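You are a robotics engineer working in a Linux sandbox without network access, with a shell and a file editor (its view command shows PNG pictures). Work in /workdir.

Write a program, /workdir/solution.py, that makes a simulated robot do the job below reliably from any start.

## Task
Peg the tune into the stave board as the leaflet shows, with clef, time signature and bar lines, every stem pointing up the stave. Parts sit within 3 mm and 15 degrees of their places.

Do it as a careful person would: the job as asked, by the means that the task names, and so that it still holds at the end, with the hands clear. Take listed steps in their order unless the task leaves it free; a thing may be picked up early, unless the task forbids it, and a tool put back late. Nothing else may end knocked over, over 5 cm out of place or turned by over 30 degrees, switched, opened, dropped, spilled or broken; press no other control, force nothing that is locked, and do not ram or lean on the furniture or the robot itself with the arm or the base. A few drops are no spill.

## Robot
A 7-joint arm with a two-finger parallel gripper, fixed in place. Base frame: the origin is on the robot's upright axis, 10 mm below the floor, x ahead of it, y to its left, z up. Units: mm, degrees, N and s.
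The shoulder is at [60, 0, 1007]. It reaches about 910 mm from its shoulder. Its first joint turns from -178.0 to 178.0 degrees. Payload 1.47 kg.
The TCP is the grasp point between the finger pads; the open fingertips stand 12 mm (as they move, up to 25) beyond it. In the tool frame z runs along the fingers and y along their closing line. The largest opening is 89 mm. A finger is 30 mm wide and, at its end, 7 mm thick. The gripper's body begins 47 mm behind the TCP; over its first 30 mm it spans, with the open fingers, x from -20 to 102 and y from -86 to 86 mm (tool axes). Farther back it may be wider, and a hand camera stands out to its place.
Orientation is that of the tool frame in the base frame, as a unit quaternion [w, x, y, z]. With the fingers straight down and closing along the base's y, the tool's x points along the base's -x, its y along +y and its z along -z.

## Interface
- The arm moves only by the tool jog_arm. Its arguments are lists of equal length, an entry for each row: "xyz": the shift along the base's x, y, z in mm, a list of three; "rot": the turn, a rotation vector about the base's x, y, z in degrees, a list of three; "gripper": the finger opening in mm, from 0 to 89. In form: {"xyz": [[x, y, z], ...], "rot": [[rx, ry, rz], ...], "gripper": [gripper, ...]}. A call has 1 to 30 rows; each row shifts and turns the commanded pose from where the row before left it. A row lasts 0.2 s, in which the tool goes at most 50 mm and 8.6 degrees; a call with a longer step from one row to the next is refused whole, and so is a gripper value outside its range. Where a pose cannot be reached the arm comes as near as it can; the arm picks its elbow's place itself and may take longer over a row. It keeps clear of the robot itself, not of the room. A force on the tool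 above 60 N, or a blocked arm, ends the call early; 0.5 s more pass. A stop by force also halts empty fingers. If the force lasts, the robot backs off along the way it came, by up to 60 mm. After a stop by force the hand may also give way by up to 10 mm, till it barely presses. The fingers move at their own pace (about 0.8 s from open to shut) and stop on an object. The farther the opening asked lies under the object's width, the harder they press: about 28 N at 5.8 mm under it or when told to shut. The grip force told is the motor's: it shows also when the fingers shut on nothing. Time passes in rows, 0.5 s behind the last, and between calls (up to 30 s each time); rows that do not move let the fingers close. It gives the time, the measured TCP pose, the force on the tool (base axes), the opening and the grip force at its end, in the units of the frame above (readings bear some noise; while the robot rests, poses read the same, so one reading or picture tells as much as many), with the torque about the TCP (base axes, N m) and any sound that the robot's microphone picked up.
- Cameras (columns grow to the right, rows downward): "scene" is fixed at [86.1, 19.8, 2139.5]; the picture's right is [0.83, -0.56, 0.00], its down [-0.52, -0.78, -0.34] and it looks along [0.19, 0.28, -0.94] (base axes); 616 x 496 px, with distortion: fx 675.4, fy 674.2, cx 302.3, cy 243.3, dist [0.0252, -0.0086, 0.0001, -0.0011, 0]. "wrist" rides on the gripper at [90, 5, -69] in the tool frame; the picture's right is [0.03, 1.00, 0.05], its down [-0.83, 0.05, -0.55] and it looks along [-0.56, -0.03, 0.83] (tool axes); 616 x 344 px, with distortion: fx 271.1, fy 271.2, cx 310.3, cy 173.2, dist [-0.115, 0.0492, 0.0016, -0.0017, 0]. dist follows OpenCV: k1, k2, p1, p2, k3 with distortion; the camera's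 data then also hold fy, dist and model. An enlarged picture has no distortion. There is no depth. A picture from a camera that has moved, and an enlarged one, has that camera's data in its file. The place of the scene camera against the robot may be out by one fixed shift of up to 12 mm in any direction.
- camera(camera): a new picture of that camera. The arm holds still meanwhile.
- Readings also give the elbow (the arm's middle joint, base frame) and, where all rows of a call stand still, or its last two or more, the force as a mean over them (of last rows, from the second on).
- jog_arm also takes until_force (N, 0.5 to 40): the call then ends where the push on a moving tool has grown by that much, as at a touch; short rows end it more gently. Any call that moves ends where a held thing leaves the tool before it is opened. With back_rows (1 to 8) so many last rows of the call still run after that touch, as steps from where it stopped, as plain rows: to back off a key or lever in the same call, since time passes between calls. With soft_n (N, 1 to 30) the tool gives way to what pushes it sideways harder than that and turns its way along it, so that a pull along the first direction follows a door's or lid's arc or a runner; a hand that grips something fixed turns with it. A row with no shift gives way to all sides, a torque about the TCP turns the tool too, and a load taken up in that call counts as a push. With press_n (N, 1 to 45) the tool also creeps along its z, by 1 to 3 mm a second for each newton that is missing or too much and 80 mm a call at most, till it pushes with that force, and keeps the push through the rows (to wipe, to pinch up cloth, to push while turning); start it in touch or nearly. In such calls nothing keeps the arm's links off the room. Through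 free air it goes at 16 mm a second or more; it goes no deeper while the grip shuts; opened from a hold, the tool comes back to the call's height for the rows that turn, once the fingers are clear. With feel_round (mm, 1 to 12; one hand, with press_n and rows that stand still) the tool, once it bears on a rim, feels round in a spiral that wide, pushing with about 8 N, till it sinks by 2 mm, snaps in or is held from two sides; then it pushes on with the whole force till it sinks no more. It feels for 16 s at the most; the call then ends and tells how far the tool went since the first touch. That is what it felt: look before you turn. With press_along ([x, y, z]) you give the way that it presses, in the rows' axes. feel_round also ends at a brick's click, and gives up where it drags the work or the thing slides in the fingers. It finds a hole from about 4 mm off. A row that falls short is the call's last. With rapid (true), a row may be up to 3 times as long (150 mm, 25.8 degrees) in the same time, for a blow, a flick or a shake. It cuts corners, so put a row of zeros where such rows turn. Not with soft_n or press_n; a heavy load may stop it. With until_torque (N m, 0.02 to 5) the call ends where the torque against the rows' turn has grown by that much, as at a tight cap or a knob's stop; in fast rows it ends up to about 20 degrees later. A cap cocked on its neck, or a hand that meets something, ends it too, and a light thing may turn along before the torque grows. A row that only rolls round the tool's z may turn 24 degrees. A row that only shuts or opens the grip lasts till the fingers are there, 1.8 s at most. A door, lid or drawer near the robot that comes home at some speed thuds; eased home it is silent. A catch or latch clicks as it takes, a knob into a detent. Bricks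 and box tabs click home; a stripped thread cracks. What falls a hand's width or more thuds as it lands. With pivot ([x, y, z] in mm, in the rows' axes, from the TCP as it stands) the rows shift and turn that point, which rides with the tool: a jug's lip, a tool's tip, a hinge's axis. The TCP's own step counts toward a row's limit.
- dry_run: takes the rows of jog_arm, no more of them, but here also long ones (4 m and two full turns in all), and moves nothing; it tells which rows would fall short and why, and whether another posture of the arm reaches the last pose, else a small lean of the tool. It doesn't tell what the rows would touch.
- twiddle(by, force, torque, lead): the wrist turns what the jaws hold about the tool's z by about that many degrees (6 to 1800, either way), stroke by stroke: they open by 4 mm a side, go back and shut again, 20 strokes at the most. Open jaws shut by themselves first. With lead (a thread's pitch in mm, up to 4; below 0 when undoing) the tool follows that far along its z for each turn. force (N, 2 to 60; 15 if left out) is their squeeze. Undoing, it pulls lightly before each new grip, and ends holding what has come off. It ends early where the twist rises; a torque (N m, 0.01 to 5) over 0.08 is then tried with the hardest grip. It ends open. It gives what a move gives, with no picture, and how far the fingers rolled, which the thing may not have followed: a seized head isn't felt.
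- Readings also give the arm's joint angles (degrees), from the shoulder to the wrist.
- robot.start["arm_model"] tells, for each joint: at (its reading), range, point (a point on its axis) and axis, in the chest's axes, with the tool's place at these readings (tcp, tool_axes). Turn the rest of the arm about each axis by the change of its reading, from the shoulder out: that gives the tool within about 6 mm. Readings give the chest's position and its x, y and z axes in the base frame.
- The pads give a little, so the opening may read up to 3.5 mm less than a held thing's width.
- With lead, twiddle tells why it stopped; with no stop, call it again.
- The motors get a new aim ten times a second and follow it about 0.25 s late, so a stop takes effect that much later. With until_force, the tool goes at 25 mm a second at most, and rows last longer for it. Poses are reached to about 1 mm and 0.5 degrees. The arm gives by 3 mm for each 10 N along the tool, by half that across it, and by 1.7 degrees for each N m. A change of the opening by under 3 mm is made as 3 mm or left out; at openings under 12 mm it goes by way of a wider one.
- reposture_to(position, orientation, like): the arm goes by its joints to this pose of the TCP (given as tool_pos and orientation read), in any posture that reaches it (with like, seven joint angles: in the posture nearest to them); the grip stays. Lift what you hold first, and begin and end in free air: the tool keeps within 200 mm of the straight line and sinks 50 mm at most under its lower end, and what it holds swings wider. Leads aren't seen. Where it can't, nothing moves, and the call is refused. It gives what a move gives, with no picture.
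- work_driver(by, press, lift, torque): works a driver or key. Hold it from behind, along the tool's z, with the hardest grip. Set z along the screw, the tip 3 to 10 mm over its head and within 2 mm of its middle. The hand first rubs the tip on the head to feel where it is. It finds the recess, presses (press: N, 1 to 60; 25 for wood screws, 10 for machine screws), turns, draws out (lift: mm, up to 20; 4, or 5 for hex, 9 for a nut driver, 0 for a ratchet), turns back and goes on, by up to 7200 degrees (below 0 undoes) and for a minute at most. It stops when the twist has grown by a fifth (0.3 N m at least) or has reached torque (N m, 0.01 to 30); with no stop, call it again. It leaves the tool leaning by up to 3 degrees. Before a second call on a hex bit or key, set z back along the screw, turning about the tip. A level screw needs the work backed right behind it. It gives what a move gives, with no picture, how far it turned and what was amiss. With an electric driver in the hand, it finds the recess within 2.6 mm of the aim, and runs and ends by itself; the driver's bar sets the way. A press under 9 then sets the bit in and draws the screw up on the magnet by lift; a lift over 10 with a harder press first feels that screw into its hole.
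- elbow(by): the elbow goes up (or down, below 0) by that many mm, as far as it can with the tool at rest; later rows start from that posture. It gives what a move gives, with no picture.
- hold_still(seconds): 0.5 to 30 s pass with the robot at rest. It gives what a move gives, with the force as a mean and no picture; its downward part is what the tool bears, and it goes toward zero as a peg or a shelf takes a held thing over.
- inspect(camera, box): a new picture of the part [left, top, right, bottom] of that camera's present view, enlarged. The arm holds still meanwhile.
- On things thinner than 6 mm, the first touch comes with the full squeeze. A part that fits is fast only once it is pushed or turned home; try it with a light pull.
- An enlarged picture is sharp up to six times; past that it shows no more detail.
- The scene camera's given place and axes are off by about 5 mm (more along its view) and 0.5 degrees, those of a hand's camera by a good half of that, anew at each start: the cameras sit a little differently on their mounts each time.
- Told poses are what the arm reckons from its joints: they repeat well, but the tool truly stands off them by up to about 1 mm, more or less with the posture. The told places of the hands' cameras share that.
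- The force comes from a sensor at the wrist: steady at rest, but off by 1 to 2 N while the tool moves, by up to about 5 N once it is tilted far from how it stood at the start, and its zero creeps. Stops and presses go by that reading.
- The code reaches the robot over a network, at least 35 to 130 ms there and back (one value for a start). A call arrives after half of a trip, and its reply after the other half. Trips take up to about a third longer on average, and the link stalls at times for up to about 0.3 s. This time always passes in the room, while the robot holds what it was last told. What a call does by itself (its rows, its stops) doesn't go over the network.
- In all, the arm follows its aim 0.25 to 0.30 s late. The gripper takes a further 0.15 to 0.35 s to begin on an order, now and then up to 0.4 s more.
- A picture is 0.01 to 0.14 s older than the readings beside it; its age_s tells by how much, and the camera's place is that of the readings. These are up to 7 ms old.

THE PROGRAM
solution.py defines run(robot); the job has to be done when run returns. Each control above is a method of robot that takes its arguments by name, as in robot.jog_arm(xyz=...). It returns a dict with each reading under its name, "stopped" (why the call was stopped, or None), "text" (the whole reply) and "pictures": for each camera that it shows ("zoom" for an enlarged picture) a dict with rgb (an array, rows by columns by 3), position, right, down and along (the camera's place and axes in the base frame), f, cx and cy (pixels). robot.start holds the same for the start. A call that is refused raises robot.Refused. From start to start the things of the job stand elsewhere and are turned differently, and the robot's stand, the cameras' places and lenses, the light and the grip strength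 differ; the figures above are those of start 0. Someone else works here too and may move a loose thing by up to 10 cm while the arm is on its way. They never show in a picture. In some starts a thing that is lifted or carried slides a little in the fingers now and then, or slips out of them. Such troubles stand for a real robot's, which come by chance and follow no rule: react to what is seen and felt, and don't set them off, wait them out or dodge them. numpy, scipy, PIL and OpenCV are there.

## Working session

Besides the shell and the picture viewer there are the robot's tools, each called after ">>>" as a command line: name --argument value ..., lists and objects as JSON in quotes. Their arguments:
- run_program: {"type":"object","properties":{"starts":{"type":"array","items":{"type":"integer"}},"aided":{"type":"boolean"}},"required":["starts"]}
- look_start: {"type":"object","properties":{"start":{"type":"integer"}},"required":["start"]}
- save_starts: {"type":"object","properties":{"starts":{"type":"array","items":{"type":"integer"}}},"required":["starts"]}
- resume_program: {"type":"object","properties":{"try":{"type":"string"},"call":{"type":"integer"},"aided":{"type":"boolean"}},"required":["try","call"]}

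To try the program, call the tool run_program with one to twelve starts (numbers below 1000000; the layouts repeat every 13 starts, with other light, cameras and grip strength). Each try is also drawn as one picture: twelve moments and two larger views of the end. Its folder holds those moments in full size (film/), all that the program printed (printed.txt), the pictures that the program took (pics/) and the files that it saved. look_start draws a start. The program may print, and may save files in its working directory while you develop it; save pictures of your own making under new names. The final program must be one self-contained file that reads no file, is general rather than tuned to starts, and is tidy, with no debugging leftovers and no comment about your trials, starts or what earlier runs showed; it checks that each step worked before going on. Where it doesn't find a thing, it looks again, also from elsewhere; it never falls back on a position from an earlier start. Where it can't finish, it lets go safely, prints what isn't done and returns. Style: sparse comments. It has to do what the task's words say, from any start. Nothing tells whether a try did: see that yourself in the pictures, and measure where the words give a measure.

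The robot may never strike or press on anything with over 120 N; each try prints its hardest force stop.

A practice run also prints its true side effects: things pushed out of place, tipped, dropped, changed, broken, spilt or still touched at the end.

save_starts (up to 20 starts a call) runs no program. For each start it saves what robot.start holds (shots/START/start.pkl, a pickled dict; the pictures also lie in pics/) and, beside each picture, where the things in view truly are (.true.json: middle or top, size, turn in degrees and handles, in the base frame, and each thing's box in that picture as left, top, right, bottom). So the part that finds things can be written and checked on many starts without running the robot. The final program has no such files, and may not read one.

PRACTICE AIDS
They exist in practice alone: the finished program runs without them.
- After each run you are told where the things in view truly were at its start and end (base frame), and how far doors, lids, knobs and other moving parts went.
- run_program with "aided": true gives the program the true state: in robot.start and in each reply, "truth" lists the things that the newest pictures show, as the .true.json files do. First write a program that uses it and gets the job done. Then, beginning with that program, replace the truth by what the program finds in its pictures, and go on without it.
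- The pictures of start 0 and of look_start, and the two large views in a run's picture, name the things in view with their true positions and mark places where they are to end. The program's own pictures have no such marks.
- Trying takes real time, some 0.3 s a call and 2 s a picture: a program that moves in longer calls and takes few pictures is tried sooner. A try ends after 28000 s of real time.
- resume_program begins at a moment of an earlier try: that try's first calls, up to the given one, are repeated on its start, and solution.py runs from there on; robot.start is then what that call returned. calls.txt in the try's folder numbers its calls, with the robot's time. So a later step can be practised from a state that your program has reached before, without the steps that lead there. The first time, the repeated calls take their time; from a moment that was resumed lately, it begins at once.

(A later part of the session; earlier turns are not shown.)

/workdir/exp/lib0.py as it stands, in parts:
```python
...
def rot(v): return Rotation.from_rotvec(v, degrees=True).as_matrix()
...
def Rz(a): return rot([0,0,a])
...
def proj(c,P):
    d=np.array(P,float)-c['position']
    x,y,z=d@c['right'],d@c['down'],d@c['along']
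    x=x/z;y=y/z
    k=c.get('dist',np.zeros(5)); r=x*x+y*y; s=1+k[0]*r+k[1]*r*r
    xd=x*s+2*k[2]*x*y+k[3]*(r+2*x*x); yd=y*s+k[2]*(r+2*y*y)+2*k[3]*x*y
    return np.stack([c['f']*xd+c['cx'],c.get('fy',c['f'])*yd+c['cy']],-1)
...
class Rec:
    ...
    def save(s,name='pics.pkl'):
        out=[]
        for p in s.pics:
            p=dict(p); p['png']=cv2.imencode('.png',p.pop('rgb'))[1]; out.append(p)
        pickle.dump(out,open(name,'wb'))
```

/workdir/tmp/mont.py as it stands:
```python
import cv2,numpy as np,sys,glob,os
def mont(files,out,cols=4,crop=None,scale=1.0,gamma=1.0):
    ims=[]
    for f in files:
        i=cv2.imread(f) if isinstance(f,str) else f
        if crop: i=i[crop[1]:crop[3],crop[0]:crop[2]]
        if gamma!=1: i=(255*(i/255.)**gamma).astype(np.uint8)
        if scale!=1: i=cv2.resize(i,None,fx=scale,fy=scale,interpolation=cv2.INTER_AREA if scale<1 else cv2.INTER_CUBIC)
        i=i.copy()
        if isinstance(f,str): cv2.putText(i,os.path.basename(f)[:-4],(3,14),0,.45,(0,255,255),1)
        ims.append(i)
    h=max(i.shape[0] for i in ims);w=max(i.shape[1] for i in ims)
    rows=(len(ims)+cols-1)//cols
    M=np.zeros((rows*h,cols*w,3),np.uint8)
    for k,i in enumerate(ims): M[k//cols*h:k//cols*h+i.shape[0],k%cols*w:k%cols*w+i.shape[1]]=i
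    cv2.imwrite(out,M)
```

>>> run_program --starts '[0]' --aided true

```text
start 0: the program ran to its end; ended at 189 s after 136 calls; force stops 0; side effects: none; picture: runs/005_start0/film.png
truly, at the start (base frame, mm): quarter note middle [118.0, 586.0, 753.0], turned -37.0 degrees; quarter note middle [-13.0, 672.0, 739.0], turned 10.0 degrees; quarter note middle [283.0, 369.0, 747.0], turned -5.0 degrees; quarter note middle [146.0, 491.0, 747.0], turned 11.0 degrees; half note middle [547.0, 294.0, 747.0], turned 134.0 degrees; half note middle [214.0, 430.0, 742.0], turned 158.0 degrees; quarter note middle [245.0, 564.0, 752.0], turned -165.0 degrees; quarter note middle [292.0, 523.0, 748.0], turned -101.0 degrees; quarter note middle [704.0, 202.0, 739.0], turned -108.0 degrees; quarter note middle [623.0, 146.0, 752.0], turned 123.0 degrees; whole note middle [53.0, 555.0, 742.0], turned -101.0 degrees; treble clef middle [658.0, 322.0, 752.0], turned -42.0 degrees; time signature middle [135.0, 791.0, 741.0], turned -28.0 degrees; bar line middle [201.0, 728.0, 753.0], turned 138.0 degrees; bar line middle [227.0, 704.0, 753.0], turned 139.0 degrees; bar line middle [697.0, 287.0, 753.0], turned 138.0 degrees
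truly, at the end (base frame, mm): quarter note middle [118.0, 586.0, 753.0], turned -37.0 degrees; quarter note middle [-13.0, 672.0, 739.0], turned 10.0 degrees; quarter note middle [283.0, 369.0, 747.0], turned -5.0 degrees; quarter note middle [146.0, 491.0, 747.0], turned 11.0 degrees; half note middle [547.0, 294.0, 747.0], turned 134.0 degrees; half note middle [214.0, 430.0, 742.0], turned 158.0 degrees; quarter note middle [224.0, 569.0, 757.0], turned -85.0 degrees; quarter note middle [308.0, 531.0, 747.0], turned 169.0 degrees; quarter note middle [704.0, 202.0, 739.0], turned -108.0 degrees; quarter note middle [623.0, 146.0, 752.0], turned 123.0 degrees; whole note middle [53.0, 555.0, 742.0], turned -101.0 degrees; treble clef middle [658.0, 322.0, 752.0], turned -42.0 degrees; time signature middle [135.0, 791.0, 741.0], turned -28.0 degrees; bar line middle [201.0, 728.0, 753.0], turned 138.0 degrees; bar line middle [227.0, 704.0, 753.0], turned 139.0 degrees; bar line middle [697.0, 287.0, 753.0], turned 138.0 degrees
ed by as much as was asked; the commanded pose now lies on the row's line, as far along as the tool got STOP stopped in row 14: the force on the tool changed by as much as was asked; the commanded pose now lies on the row's line, as far along as the tool got
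TOUCH 50 0 [263.9, 510.3, 775.3] [-0.2, -0.6, 0.7] [0.14, -0.02, -0.01] [-0.06 -0.15 -0.1 ]
up time_s: 173.4 | tool_pos: [263.8, 510.0, 799.3] | orientation: [0.001, 0.914, 0.407, 0.001] | contact_force: [-0.4, -0.8, 0.0] | wrist_torque: [0.12, -0.05, 0.0] | finger_gap: 50.0 | finger_force: 0.1 | joint angles: [52.2, 28.8, 17.5, 109.0, -12.3, 44.0, 28.6] STOP None
 time_s: 178.6 | tool_pos: [264.0, 511.6, 769.7] | orientation: [-0.004, 0.912, 0.411, -0.001] | contact_force: [-0.2, -1.4, 1.3] | wrist_torque: [0.17, -0.02, 0.01] | finger_gap: 74.8 | finger_force: 0.9 | joint angles: [52.4, 32.3, 16.9, 109.1, -13.3, 40.2, 28.5] | stopped in row 12: the force on the tool changed by as much as was asked; the commanded pose now lies on the row's line, as far along as the tool got STOP stopped in row 12: the force on the tool changed by as much as was asked; the commanded pose now lies on the row's line, as far along as the tool got
TOUCH 75 0 [264.0, 511.7, 769.7] [-0.3, -1.4, 1.1] [0.13, -0.02, 0.01] [0.27 0.24 0.52]
up time_s: 180.6 | tool_pos: [264.3, 511.1, 794.7] | orientation: [-0.003, 0.912, 0.41, -0.001] | contact_force: [-0.3, -0.8, 0.1] | wrist_torque: [0.12, -0.04, 0.0] | finger_gap: 74.8 | finger_force: 0.0 | joint angles: [51.8, 29.4, 17.8, 109.0, -12.2, 43.2, 27.8] STOP None
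 time_s: 187.3 | tool_pos: [264.3, 510.7, 764.8] | orientation: [0.001, 0.914, 0.406, -0.001] | contact_force: [-0.5, -1.0, 0.9] | wrist_torque: [0.12, -0.04, 0.01] | finger_gap: 88.8 | finger_force: 0.0 | joint angles: [52.9, 33.0, 16.4, 108.9, -13.9, 40.3, 29.6] | stopped in row 20: the force on the tool changed by as much as was asked; the commanded pose now lies on the row's line, as far along as the tool got STOP stopped in row 20: the force on the tool changed by as much as was asked; the commanded pose now lies on the row's line, as far along as the tool got
TOUCH 89 0 [264.4, 510.8, 764.9] [-0.2, -1.0, 0.7] [0.11, -0.01, 0.01] [-0.26  0.01 -0.1 ]
up time_s: 189.1 | tool_pos: [264.5, 510.6, 789.3] | orientation: [0.002, 0.914, 0.406, 0.0] | contact_force: [-0.6, -0.7, 0.0] | wrist_torque: [0.1, -0.08, -0.01] | finger_gap: 88.8 | finger_force: 0.1 | joint angles: [52.3, 30.1, 17.3, 108.7, -12.8, 43.2, 28.9] STOP None
```

```bash
cd /workdir; grep -E '^(jump|TOUCH|refused)' runs/005_start0/printed.txt; ls -la runs/005_start0; cat >> tmp/mont.py <<'EOF'
import pickle
def load(f):
    ps=pickle.load(open(f,'rb'))
    for p in ps: p['rgb']=cv2.imdecode(p['png'],1)
    return ps
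def bgr(p): return np.ascontiguousarray(p['rgb'][:,:,::-1])
EOF
python3 -c "
import sys,glob; sys.path.insert(0,'tmp')
from mont import *
ps=load('runs/005_start0/pics.pkl')
mont([bgr(p) for p in ps if p['tag'] in('fing','hand')],'tmp/m1.png',3,None,1,0.6)
mont([bgr(p) for p in ps if p['tag'] in('boardz',)][:9],'tmp/m2.png',3,None,1,1)
"
```

```text
jump [ 71.  24.   0. 102. -18.  32.  37.] 0.0 [70.2, 23.7, 0.8, 102.4, -18.7, 32.0, 36.9] [ 0.1  0.  -0.4] 3.0 None
jump [ 64.  51.   0.  53.  10.  74. -77.] 0.0 [62.6, 50.2, 2.9, 54.1, 7.7, 72.8, -75.7] [-0.1 -0.6 -0.1] 6.2 None
jump [  47.   43.    0.   69.   27.   70. -101.] 0.0 [45.2, 43.4, 3.2, 68.8, 24.3, 69.8, -99.4] [-1.1  0.8  0.1] 8.4 None
jump [ 72.  67.   0.  27. -23.  97. 113.] 0.0 [73.4, 67.9, -6.8, 24.6, -16.8, 97.3, 111.4] [-1.5  0.8 -0.6] 13.6 None
jump [ 55.   6.   0. 120.  -8.  25.  13.] 0.0 [51.8, 5.6, 2.8, 119.8, -8.5, 24.9, 13.4] [ 0.4 -0.  -0.4] 17.3 None
jump [48. 41.  0. 72.  0. 67. 90.] 0.0 [48.7, 40.8, -0.7, 72.0, 0.6, 67.2, 90.3] [ 0.3 -0.2  0.2] 19.7 None
jump [ 49.  43.   0.  69.   0.  68. -89.] 0.0 [49.3, 42.7, 0.3, 68.8, -0.2, 68.4, -88.6] [ 0.   0.3 -0.1] 24.1 None
jump [ 38.  17.   0. 113.  10.  26. -19.] 0.0 [37.3, 16.8, 0.4, 113.4, 9.8, 25.6, -18.2] [-0.  -0.3  0.3] 26.6 None
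jump [ 52.  59.   0.  47. -23.  84. 116.] 0.0 [52.2, 58.9, -1.4, 47.0, -22.0, 84.4, 115.7] [-0.1  0.1 -0.7] 30.1 None
refused it found no way there; nothing moved [  31.20561994   80.            0.           30.            6.97084805
refused it found no way there; nothing moved [ 85.08238953  69.79085519   0.          30.         -14.32689313
jump [ 76.  63.   0.  29.   9.  75. -35.] 0.0 [74.6, 63.1, 5.1, 29.7, 3.8, 74.8, -34.2] [-0.4  0.2 -0.6] 34.2 None
jump [ 93.  34.   0.  76. -16.  72.  99.] 0.0 [93.8, 34.4, -0.6, 75.6, -15.4, 71.5, 98.6] [0.3 0.5 0.5] 37.7 None
jump [ 84.  22.   0.  98.   9.  47. -31.] 0.0 [85.1, 22.2, -1.3, 97.7, 9.4, 47.1, -31.7] [0.3 0.  0.2] 41.1 None
jump [ 79.  14.   0. 106. -17.  58.  88.] 0.0 [80.8, 14.3, -1.8, 106.3, -16.8, 57.7, 88.0] [ 0.2 -0.5 -0.1] 44.3 None
jump [ 68.   9.   0. 115.  14.  45. -51.] 0.0 [67.9, 9.2, 0.0, 115.0, 13.9, 45.5, -50.8] [ 0.2 -0.3  0.4] 47.9 None
jump [ 62.   3.   0. 122. -17.  49.  73.] 0.0 [70.3, 2.9, -8.7, 121.9, -16.6, 49.4, 71.7] [ 0.6 -0.   0.4] 51.2 None
jump [ 50.   4.   0. 120.  17.  49. -71.] 0.0 [55.4, 4.1, -6.1, 120.6, 18.3, 49.2, -72.0] [-0.2 -0.3  0.1] 54.8 None
jump [ 42.   1.   0. 126. -15.  43.  52.] 0.0 [52.5, 0.5, -10.7, 125.8, -14.2, 43.4, 51.5] [0.2 0.1 0.4] 58.1 None
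jump [ 31.   9.   0. 114.  18.  56. -89.] 0.0 [30.4, 8.5, 0.3, 113.8, 17.7, 56.1, -89.2] [0.2 0.2 0.5] 61.7 None
jump [ 22.   7.   0. 119.  -9.  41.  28.] 0.0 [27.0, 6.9, -5.1, 119.1, -7.8, 40.1, 27.4] [0.1 0.  0.5] 64.8 None
jump [  13.   21.    0.   96.   16.   66. -104.] 0.0 [12.9, 21.2, 0.5, 95.6, 16.0, 65.8, -103.7] [ 0.4 -0.3  0.3] 68.3 None
jump [29. 36.  0. 77. -9. 55. 33.] 0.0 [28.8, 35.6, -0.3, 77.0, -8.6, 54.5, 32.7] [-0.2  0.   0.2] 71.8 None
jump [ 20.  65.   0.  23.  15.  92. -90.] 1.9 [14.6, 64.0, 22.1, 27.1, -4.6, 89.2, -85.6] [-2.1 -0.6 -0.6] 75.0 None
jump [ 68.  24.   0. 102.   0.  54. 110.] 0.0 [68.8, 23.6, -1.3, 102.5, 0.5, 53.6, 109.5] [-0.2  0.5  0.6] 79.7 None
TOUCH 16 0 [264.4, 517.5, 789.1] [-0.8, -0.3, 3.2] [0.13, 0.0, 0.01] [ 1.32 -0.39  0.16]
TOUCH 16 10 [262.1, 512.2, 777.6] [0.2, -0.2, 0.4] [0.05, 0.03, 0.01] [-0.31  0.03 -0.28]
TOUCH 16 -10 [266.5, 509.0, 777.7] [-0.4, -0.6, 0.0] [0.08, -0.04, -0.02] [0.12 0.02 0.25]
TOUCH 16 20 [259.3, 516.4, 779.0] [0.2, 0.1, 0.3] [0.05, 0.01, 0.0] [ 0.11 -0.16 -0.1 ]
TOUCH 16 -20 [269.2, 506.1, 779.0] [-0.5, -0.9, -0.1] [0.13, -0.05, -0.05] [0.02 0.08 0.13]
TOUCH 16 30 [256.8, 518.6, 779.6] [0.0, 0.0, 0.9] [0.04, 0.06, 0.0] [ 0.03  0.07 -0.09]
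TOUCH 16 45 [253.1, 520.5, 778.6] [0.3, -0.1, 1.3] [0.08, 0.14, -0.03] [-0.06 -0.2   0.02]
TOUCH 16 60 [251.5, 523.7, 775.7] [0.1, 0.0, 1.5] [0.11, 0.15, -0.02] [-0.15 -0.1  -0.  ]
TOUCH 0 0 [264.4, 509.9, 774.7] [-0.3, -0.7, 0.4] [0.09, -0.04, 0.0] [ 0.04  0.11 -0.05]
TOUCH 30 0 [263.8, 512.1, 780.7] [-0.4, -0.6, 0.1] [0.08, -0.05, 0.01] [ 0.04  0.11 -0.05]
TOUCH 50 0 [263.9, 510.3, 775.3] [-0.2, -0.6, 0.7] [0.14, -0.02, -0.01] [-0.06 -0.15 -0.1 ]
TOUCH 75 0 [264.0, 511.7, 769.7] [-0.3, -1.4, 1.1] [0.13, -0.02, 0.01] [0.27 0.24 0.52]
TOUCH 89 0 [264.4, 510.8, 764.9] [-0.2, -1.0, 0.7] [0.11, -0.01, 0.01] [-0.26  0.01 -0.1 ]
total 11724
drwxr-xr-x 4 agent agent     4096 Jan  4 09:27 .
drwxr-xr-x 5 agent agent     4096 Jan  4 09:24 ..
-rw-r--r-- 1 agent agent     2630 Jan  1  1970 calls.txt
drwxr-xr-x 2 agent agent     4096 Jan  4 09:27 film
-rw-r--r-- 1 agent agent  1188177 Jan  1  1970 film.png
drwxr-xr-x 2 agent agent     4096 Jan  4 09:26 pics
-rw-r--r-- 1 agent agent 10764794 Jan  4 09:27 pics.pkl
-rw-r--r-- 1 agent agent    15149 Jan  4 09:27 printed.txt
-rw-r--r-- 1 agent agent     6549 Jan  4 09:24 solution.py
```

View /workdir/tmp/m1.png

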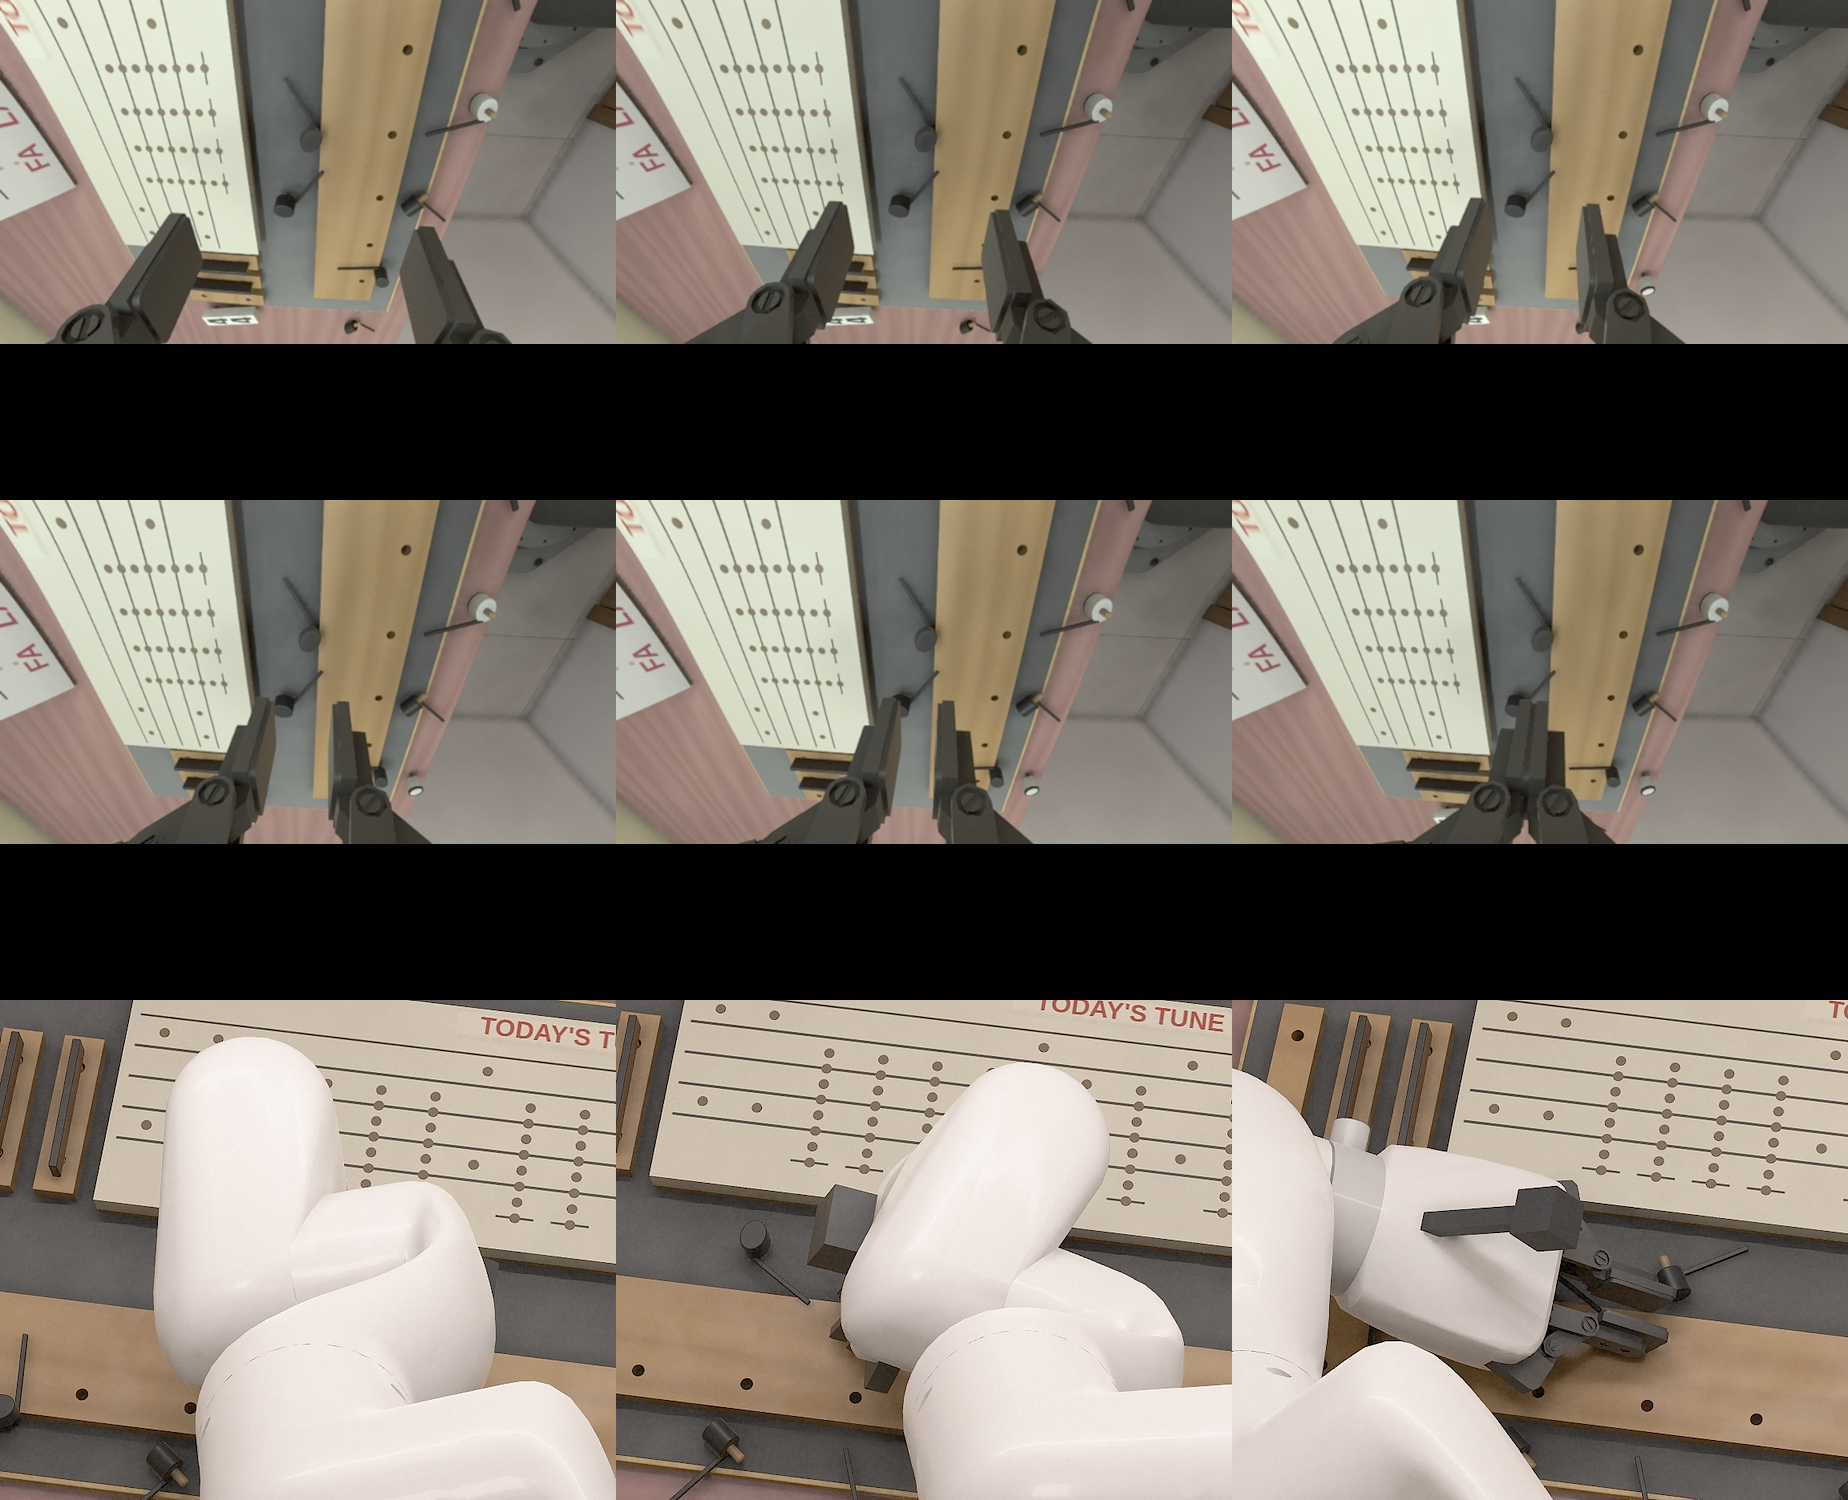

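View /workdir/tmp/m2.png

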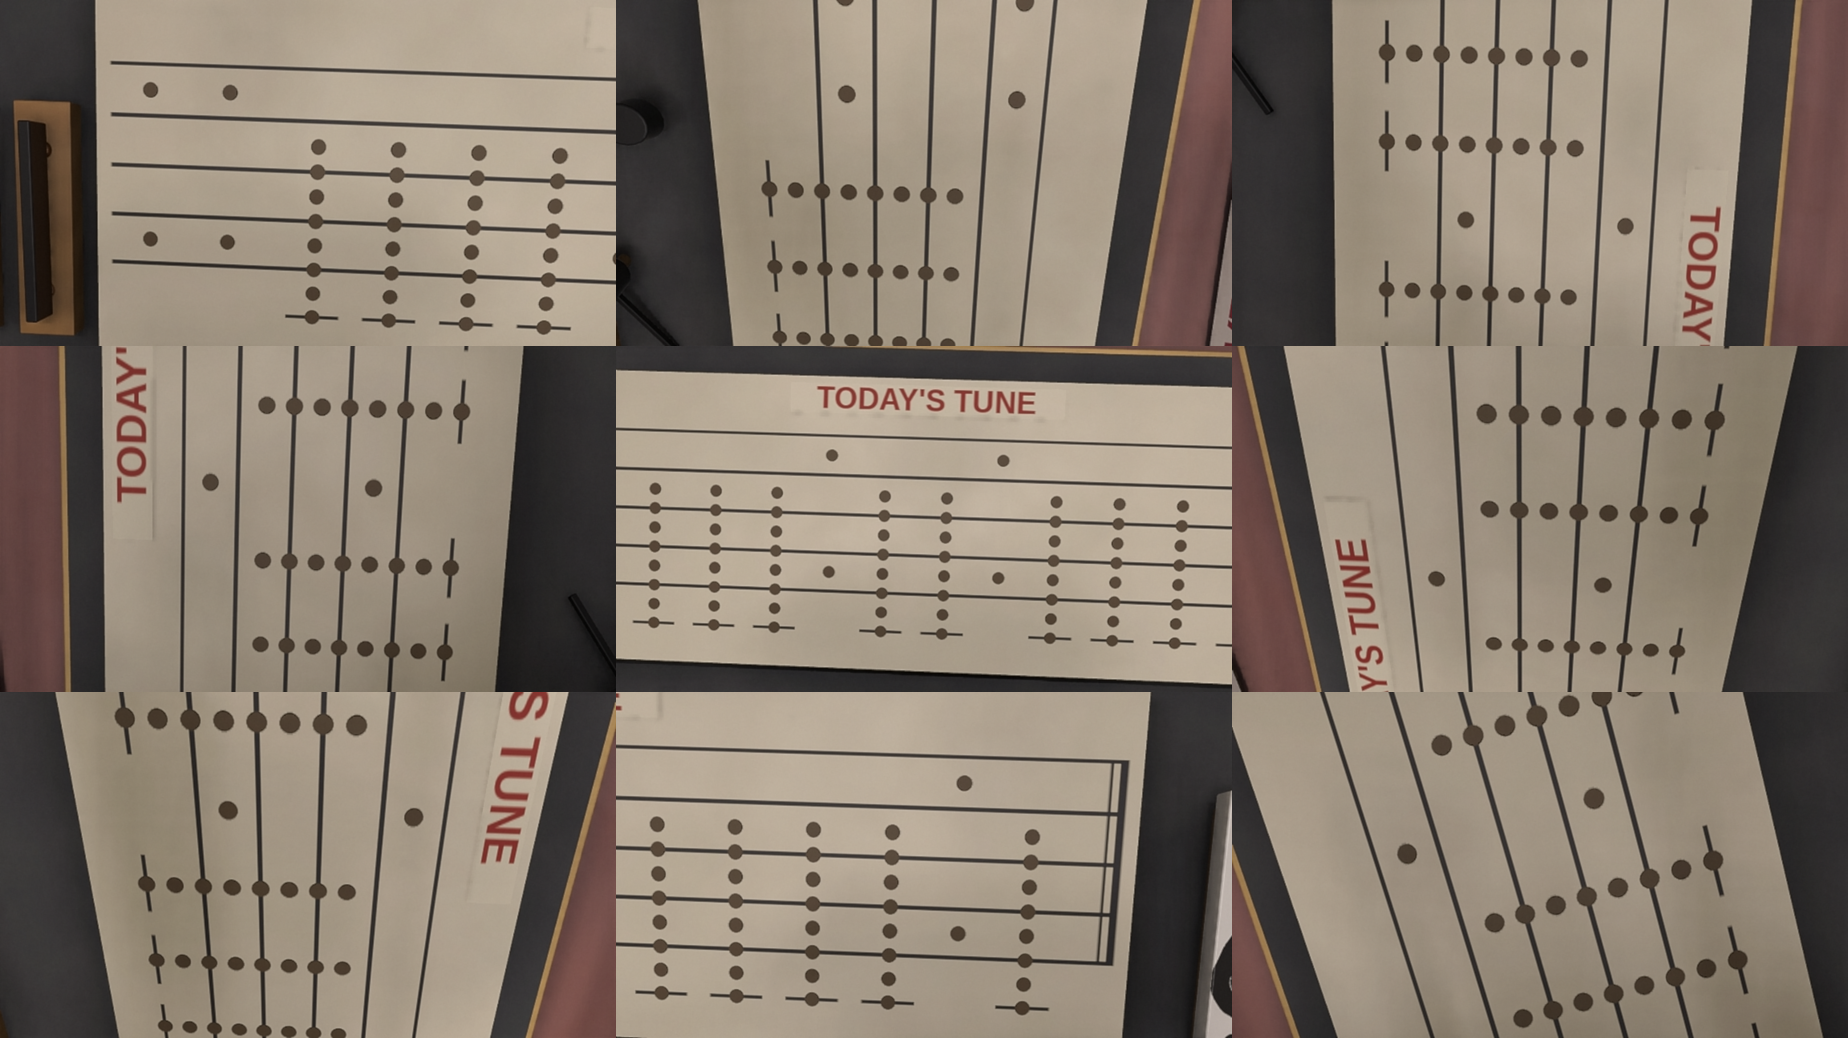

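```bash
cd /workdir && cat > tmp/ba.py <<'EOF'
import sys; sys.path.insert(0,'tmp')
from mont import *
exec(open('exp/lib0.py').read())
from scipy.optimize import least_squares
from scipy.cluster.hierarchy import fclusterdata
ps=[p for p in load('runs/005_start0/pics.pkl') if p['tag']=='boardz']
B=np.array([447,535,758.]); RB=Rz(-42)
obs=[]
res=0.25
gx,gy=np.meshgrid(np.arange(-250,250,res),np.arange(-70,45,res))
G=B+np.stack([gx,gy,0*gx],-1)@RB.T
for i,p in enumerate(ps):
    uv=proj(p,G).astype(np.float32)
    g=np.log(p['rgb'].mean(2).astype(np.float32)+5)
    o=cv2.remap(g,uv[...,0],uv[...,1],cv2.INTER_CUBIC,borderMode=cv2.BORDER_REPLICATE)
    yy,xx=np.mgrid[-18:19,-18:19]*res
    T=np.clip((np.hypot(xx,yy)-2.9)/0.5+.5,0,1).astype(np.float32)
    m=cv2.matchTemplate(o,T,cv2.TM_CCOEFF_NORMED); m2=cv2.matchTemplate(o,T,cv2.TM_CCOEFF)
    pk=(m>0.7)&(m2==cv2.dilate(m2,np.ones((15,15))))&(m2>100)
    for y,x in zip(*np.nonzero(pk)):
        if not(0<x<m.shape[1]-1 and 0<y<m.shape[0]-1): continue
        dx=.5*(m2[y,x-1]-m2[y,x+1])/(m2[y,x-1]-2*m2[y,x]+m2[y,x+1]); dy=.5*(m2[y-1,x]-m2[y+1,x])/(m2[y-1,x]-2*m2[y,x]+m2[y+1,x])
        X=np.array([gx[0,x+18]+dx*res,gy[y+18,0]+dy*res,0]); u=proj(p,B+RB@X)
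        if 14<u[0]<602 and 14<u[1]<332: obs.append([i,*X[:2],*u])
obs=np.array(obs); lab=fclusterdata(obs[:,1:3],4.0,'distance',method='average')-1
n=lab.max()+1; print(len(obs),n)
X0=np.array([obs[lab==k,1:3].mean(0) for k in range(n)])
def cam(p,d):
    R=np.array([p['right'],p['down'],p['along']]).T; R2=R@rot(d[3:6])
    return dict(position=p['position']+R@d[:3],right=R2[:,0],down=R2[:,1],along=R2[:,2],f=p['f']*(1+d[6]),cx=p['cx'],cy=p['cy'])
for free in (0,1):
  def f(x):
    d=x[:7].copy(); d[6]*=free; XY=x[10+6*len(ps):].reshape(-1,2); e=x[10:10+6*len(ps)].reshape(-1,6)
    P=B+np.c_[XY,x[7]+XY@x[8:10]*0]@RB.T; out=[]
    for i,p in enumerate(ps):
        k=obs[:,0]==i; c=cam(p,d); t=p['tool'][0]
        out.append((proj(c,(P[lab[k]]-t)@rot(e[i,3:])+t-e[i,:3])-obs[k,3:]).ravel()/0.15)
    return np.r_[np.concatenate(out),(e/[.4,.4,.4,.06,.06,.06]).ravel()]
  r=least_squares(f,np.r_[np.zeros(10+6*len(ps)),X0.ravel()],loss='soft_l1'); x=r.x
  print(x[:10].round(4),np.sqrt(np.mean(r.fun**2))*.15); print(x[10:10+6*len(ps)].reshape(-1,6).round(2))
  XY=x[10+6*len(ps):].reshape(-1,2)
  if free==0:
    np.save('tmp/d0.npy',x[:7])
    col=fclusterdata(XY[:,:1],5,'distance')
    for c in sorted(set(col),key=lambda c:XY[col==c,0].mean()): print(XY[col==c,0].mean().round(2),np.sort(XY[col==c,1]).round(2))
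EOF
python3 tmp/ba.py; grep -h -o '"name": "stave board"[^}]*' shots/*/pics/*.true.json | sort | uniq | head -20; python3 -c "
import sys; sys.path.insert(0,'/workdir/tmp')
from mont import *
ps=load('/workdir/runs/005_start0/pics.pkl')
print({str(t) for p in ps for t in p['truth'] if 'note' not in t['name'] and 'bar' not in t['name']})"
```

```text
290 98
[ 2.55470e+00 -1.25100e+00  3.53420e+00 -4.40000e-02 -1.74300e-01
  1.29000e-02  4.45970e+01  2.30800e-01  1.56627e+01 -1.65230e+00] 0.046045108064995906
[[ 0.    0.02 -0.24  0.01  0.03 -0.01]
 [ 0.09 -0.06 -0.05 -0.   -0.03  0.01]
 [-0.1   0.17 -0.01  0.04  0.02  0.  ]
 [-0.05 -0.01  0.04 -0.01 -0.01 -0.01]
 [-0.07  0.01  0.06  0.03 -0.02 -0.01]
 [ 0.24 -0.05  0.17  0.06  0.13 -0.01]
 [ 0.18 -0.03 -0.2   0.02  0.01  0.04]
 [-0.17  0.    0.28  0.    0.02  0.03]
 [-0.09 -0.05 -0.04 -0.01 -0.01 -0.02]]
-230.02 [-25.18  32.51]
-199.2 [-25.    32.71]
-164.4 [-53.71 -44.09 -34.48 -24.81 -15.21  -5.59   4.02  13.63]
-133.61 [-53.54 -43.93 -34.32 -24.64 -15.03  -5.42   4.19  13.81]
-102.78 [-53.39 -43.77 -34.15 -24.47 -14.85  -5.24   4.38  14.  ]
-72.0 [-53.23 -43.61 -33.98 -24.3  -14.68  -5.06   4.55  14.18]
-45.2 [-24.15  33.66]
-18.11 [-52.94 -43.32 -33.69 -24.01 -14.38  -4.76   4.87  14.49]
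12.76 [-52.74 -43.12 -33.49 -23.82 -14.2   -4.57   5.05  14.66]
39.58 [-23.66  34.14]
66.69 [-52.45 -42.82 -33.21 -23.52 -13.89  -4.28   5.35  14.96]
97.5 [-52.28 -42.66 -33.04 -23.34 -13.72  -4.1    5.52  15.14]
128.35 [-52.1  -42.47 -32.85 -23.16 -13.53  -3.91   5.71  15.34]
159.17 [-51.92 -42.3  -32.67 -22.98 -13.35  -3.72   5.91  15.54]
186.02 [-22.82  35.04]
213.17 [-51.58 -41.95 -32.33 -22.63 -13.03  -3.4    6.23  15.87]
[ 2.62140e+00 -1.52140e+00  2.13300e+00 -9.55000e-02 -1.89200e-01
  1.07000e-02  7.50000e-03  1.03000e-02 -6.02886e+01  2.85519e+01] 0.043905990058579834
[[ 0.05 -0.03 -0.1   0.01  0.02 -0.01]
 [ 0.1  -0.1  -0.07 -0.   -0.02  0.  ]
 [-0.1   0.15  0.01  0.03  0.02  0.  ]
 [-0.05 -0.04  0.05 -0.01 -0.01 -0.01]
 [-0.07  0.05  0.74  0.03 -0.04 -0.01]
 [ 0.26 -0.01 -0.03  0.06  0.18  0.  ]
 [ 0.19 -0.05 -0.43  0.    0.01  0.03]
 [-0.19  0.01  0.43  0.01  0.02  0.02]
 [-0.17  0.04 -0.27  0.   -0.   -0.02]]
"name": "stave board", "centre": [548.0, -3.0, 730.0], "size": [518.0, 148.0, 20.0], "yaw": -96.0, "tilt": 0, "foot_top_z": [720.0, 740.0], "box": [-10, 95, 292, 243]
"name": "stave board", "centre": [548.0, -3.0, 730.0], "size": [518.0, 148.0, 20.0], "yaw": -96.0, "tilt": 0, "foot_top_z": [720.0, 740.0], "box": [154, 108, 381, 249]
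{"{'name': 'treble clef', 'centre': [658.0, 322.0, 752.0], 'size': [31.0, 106.0, 23.0], 'yaw': -42.0, 'tilt': 0, 'foot_top_z': [740.0, 764.0]}", "{'name': 'time signature', 'centre': [135.0, 791.0, 741.0], 'size': [21.0, 77.0, 23.0], 'yaw': -28.0, 'tilt': 0, 'foot_top_z': [730.0, 753.0]}"}
```

```bash
cd /workdir && cat > tmp/ortho.py <<'EOF'
import sys; sys.path.insert(0,'tmp')
from mont import *
exec(open('exp/lib0.py').read())
d=np.load('tmp/d0.npy'); d[6]=0
def cam(p,d=d):
    R=np.array([p['right'],p['down'],p['along']]).T; R2=R@rot(d[3:6])
    q=dict(p); q.update(position=p['position']+R@d[:3],right=R2[:,0],down=R2[:,1],along=R2[:,2]); return q
s=0.9632; RB=Rz(-42+0.322); B=np.array([447,535,758.23])+Rz(-42)@[-18.11,-52.94,0]-RB@np.array([-19,-55,0])*s
ps=[cam(p) for p in load('runs/005_start0/pics.pkl') if p['tag'] in('tray','boardz')]
def ortho(p,x0,x1,y0,y1,z,res):
    gx,gy=np.meshgrid(np.arange(x0,x1,res),np.arange(y1,y0,-res))
    G=B+np.stack([gx,gy,0*gx+z],-1)@RB.T*s
    uv=proj(p,G).astype(np.float32)
    v=G-p['position']; q=-v[...,2]/np.linalg.norm(v,axis=-1)*((uv[...,0]>0)&(uv[...,0]<615)&(uv[...,1]>0)&(uv[...,1]<290))
    return cv2.remap(bgr(p),uv[...,0],uv[...,1],cv2.INTER_CUBIC),q
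if __name__=='__main__':
    os_=[ortho(p,-440,440,-280,130,-8.3,.5) for p in ps]
    k=np.argmax([q for o,q in os_],0); M=np.choose(k[...,None],[o for o,q in os_])
    M=(255*(M/255.)**.6).astype(np.uint8)
    for x in range(-400,401,50): cv2.line(M,((x+440)*2,0),((x+440)*2,10),(0,255,0)); cv2.putText(M,str(x),((x+440)*2-10,22),0,.4,(0,255,0))
    for y in range(-250,101,50): cv2.line(M,(0,(130-y)*2),(10,(130-y)*2),(0,255,0)); cv2.putText(M,str(y),(12,(130-y)*2+4),0,.4,(0,255,0))
    cv2.imwrite('tmp/m1.png',M)
EOF
python3 tmp/ortho.py
```

```text
(no output)
```

View /workdir/tmp/m1.png

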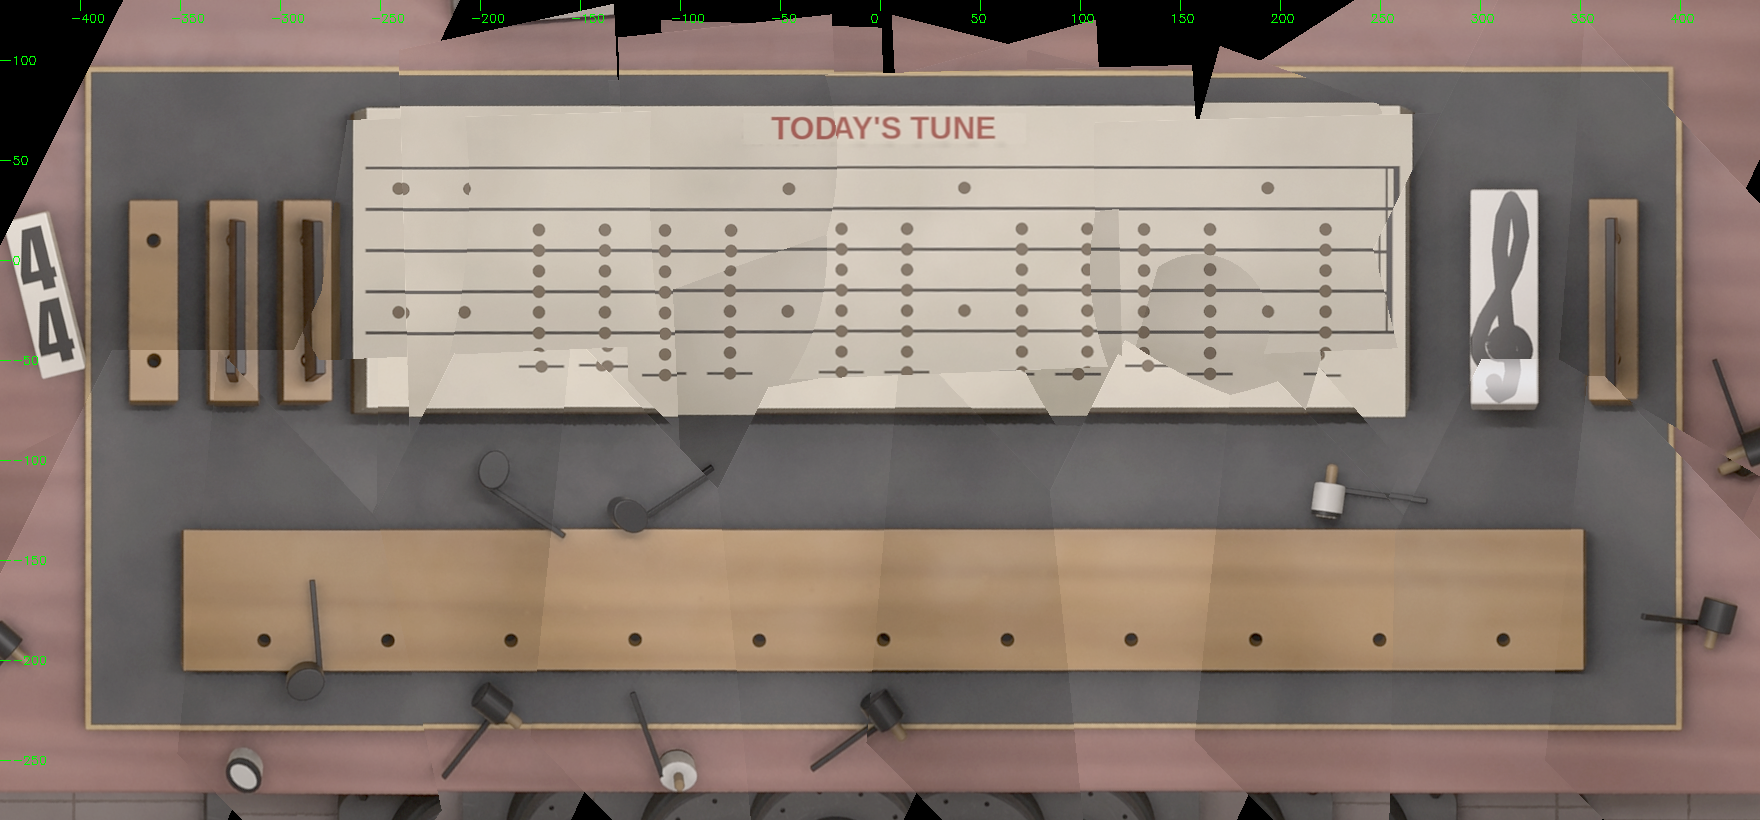

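```bash
cd /workdir && cat > tmp/meas.py <<'EOF'
exec(open('tmp/ortho.py').read().split("if __name__")[0])
# measure straight edges: for each view find the edge in an ortho strip, then solve position and height
def edge(name,axis,pos,lo,hi,z,sign,w=4):
    A=[];b=[]
    for p in ps:
      for a0 in np.arange(lo,hi-9,max(10,(hi-lo)/8)):
        t,u=np.meshgrid(np.arange(-w,w,.05),np.linspace(a0,a0+10,20))
        G=np.stack([pos+t,u,0*t+z] if axis==0 else [u,pos+t,0*t+z],-1)
        uv=proj(p,B+G@RB.T*s).astype(np.float32)
        if uv.min()<2 or uv[...,0].max()>613 or uv[...,1].max()>300: continue
        o=cv2.remap(cv2.GaussianBlur(p['rgb'].astype(np.float32)[...,0],(0,0),.7),uv[...,0],uv[...,1],cv2.INTER_CUBIC).mean(0)
        g=np.convolve(np.gradient(o)*sign,np.hanning(15),'same'); k=g.argmax()
        if g[k]<4: continue
        c=RB.T@(p['position']-B)/s; e=pos+t[0,k]; sl=(e-c[axis])/(z-c[2])
        A.append([1,-sl]); b.append(e)
    A=np.array(A);b=np.array(b)
    from scipy.optimize import least_squares
    r=least_squares(lambda x:np.r_[A@x-b,x[1]*.02],[np.median(b),0],loss='cauchy',f_scale=.2)
    print(name,len(b),'pos %.2f z %.2f'%(r.x[0],z+r.x[1]),'med %.2f'%np.median(abs(r.fun)),'slopes',A[:,1].min().round(2),A[:,1].max().round(2))
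edge('board L',0,-260,-70,70,0,1);edge('board R',0,263,-70,70,0,-1,3);edge('board F',1,-75,-250,250,0,1);edge('board B',1,75,-250,250,0,-1,3)
edge('rack L',0,-348,-200,-140,-8,1);edge('rack R',0,352,-200,-140,-8,-1);edge('rack F',1,-205,-340,340,-8,1);edge('rack B',1,-135,-340,340,-8,-1)
for x in (-363,-323,-286,366):
    edge('hold L',0,x-12,-65,25,-8,1);edge('hold R',0,x+12,-65,25,-8,-1);edge('hold F',1,-70,x-10,x+10,-8,1);edge('hold B',1,30,x-10,x+10,-8,-1)
edge('mat L',0,-396,-220,90,-20,-1,6);edge('mat R',0,399,-220,90,-20,1,6);edge('mat F',1,-233,-380,380,-20,-1,6);edge('mat B',1,93,-380,380,-20,1,6)
edge('tray L',0,-398,-220,90,-20,1,6);edge('tray R',0,401,-220,90,-20,-1,6);edge('tray F',1,-235,-380,380,-20,1,6);edge('tray B',1,95,-380,380,-20,-1,6)
edge('table F',1,-266,-380,380,-29,1,8)
import json
for t in json.load(open('shots/0/pics/000_scene.true.json'))['things'][10:]: print(t['name'],(RB.T@(t['centre']-B)/s).round(1))
EOF
python3 tmp/meas.py
```

```text
board L 14 pos -260.68 z 0.01 med 0.07 slopes -0.53 0.46
board R 21 pos 263.60 z -0.17 med 0.05 slopes -0.47 0.52
board F 23 pos -74.97 z 0.16 med 0.08 slopes -0.42 0.2
board B 14 pos 74.97 z 0.01 med 0.17 slopes 0.14 0.43
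rack L 14 pos -348.36 z -9.07 med 0.00 slopes -0.19 0.13
rack R 12 pos 351.44 z -8.08 med 0.02 slopes -0.14 0.18
rack F 16 pos -203.99 z -4.98 med 0.12 slopes -0.31 -0.24
rack B 17 pos -134.50 z -7.98 med 0.10 slopes -0.6 0.02
hold L 15 pos -375.47 z -9.82 med 0.03 slopes -0.29 0.04
hold R 17 pos -351.30 z -8.98 med 0.08 slopes -0.2 0.12
hold F 6 pos -69.96 z -8.61 med 0.08 slopes -0.39 0.24
hold B 2 pos 29.93 z -7.99 med 0.02 slopes -0.03 -0.03
hold L 15 pos -335.26 z -9.05 med 0.15 slopes -0.15 0.18
hold R 14 pos -311.43 z -8.47 med 0.10 slopes -0.69 0.27
hold F 8 pos -69.93 z -8.47 med 0.07 slopes -0.39 0.24
hold B 2 pos 29.95 z -7.96 med 0.05 slopes -0.03 -0.03
hold L 20 pos -298.45 z -8.31 med 0.06 slopes -0.65 0.31
hold R 17 pos -274.51 z -8.10 med 0.09 slopes -0.56 0.4
hold F 4 pos -70.05 z -7.02 med 0.10 slopes 0.21 0.21
hold B 4 pos 29.92 z -8.81 med 0.00 slopes -0.03 0.09
hold L 22 pos 354.33 z -8.53 med 0.08 slopes -0.13 0.2
hold R 21 pos 378.40 z -8.90 med 0.05 slopes -0.05 0.28
hold F 7 pos -69.62 z -8.35 med 0.03 slopes -0.37 0.26
hold B 4 pos 30.31 z 2.31 med 0.04 slopes -0.01 0.02
mat L 15 pos -395.26 z -21.74 med 0.05 slopes -0.35 -0.03
mat R 17 pos 398.24 z -20.47 med 0.05 slopes 0.02 0.34
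mat F 13 pos -235.28 z -17.02 med 0.17 slopes -0.41 -0.34
mat B 12 pos 96.72 z -19.98 med 0.08 slopes 0.2 0.49
tray L 15 pos -398.06 z -22.72 med 0.05 slopes -0.35 -0.04
tray R 17 pos 401.20 z -22.00 med 0.05 slopes 0.03 0.35
tray F 12 pos -238.30 z -18.83 med 0.14 slopes -0.41 -0.35
tray B 11 pos 99.52 z -21.18 med 0.10 slopes 0.21 0.5
numpy/_core/fromnumeric.py:3860: RuntimeWarning: Mean of empty slice.
  return _methods._mean(a, axis=axis, dtype=dtype,
numpy/_core/_methods.py:144: RuntimeWarning: invalid value encountered in scalar divide
  ret = ret.dtype.type(ret / rcount)
Traceback (most recent call last):
  File "/workdir/tmp/meas.py", line 26, in <module>
    edge('table F',1,-266,-380,380,-29,1,8)
    ~~~~^^^^^^^^^^^^^^^^^^^^^^^^^^^^^^^^^^^
  File "/workdir/tmp/meas.py", line 18, in edge
    r=least_squares(lambda x:np.r_[A@x-b,x[1]*.02],[np.median(b),0],loss='cauchy',f_scale=.2)
ValueError: Initial guess is outside of provided bounds
```

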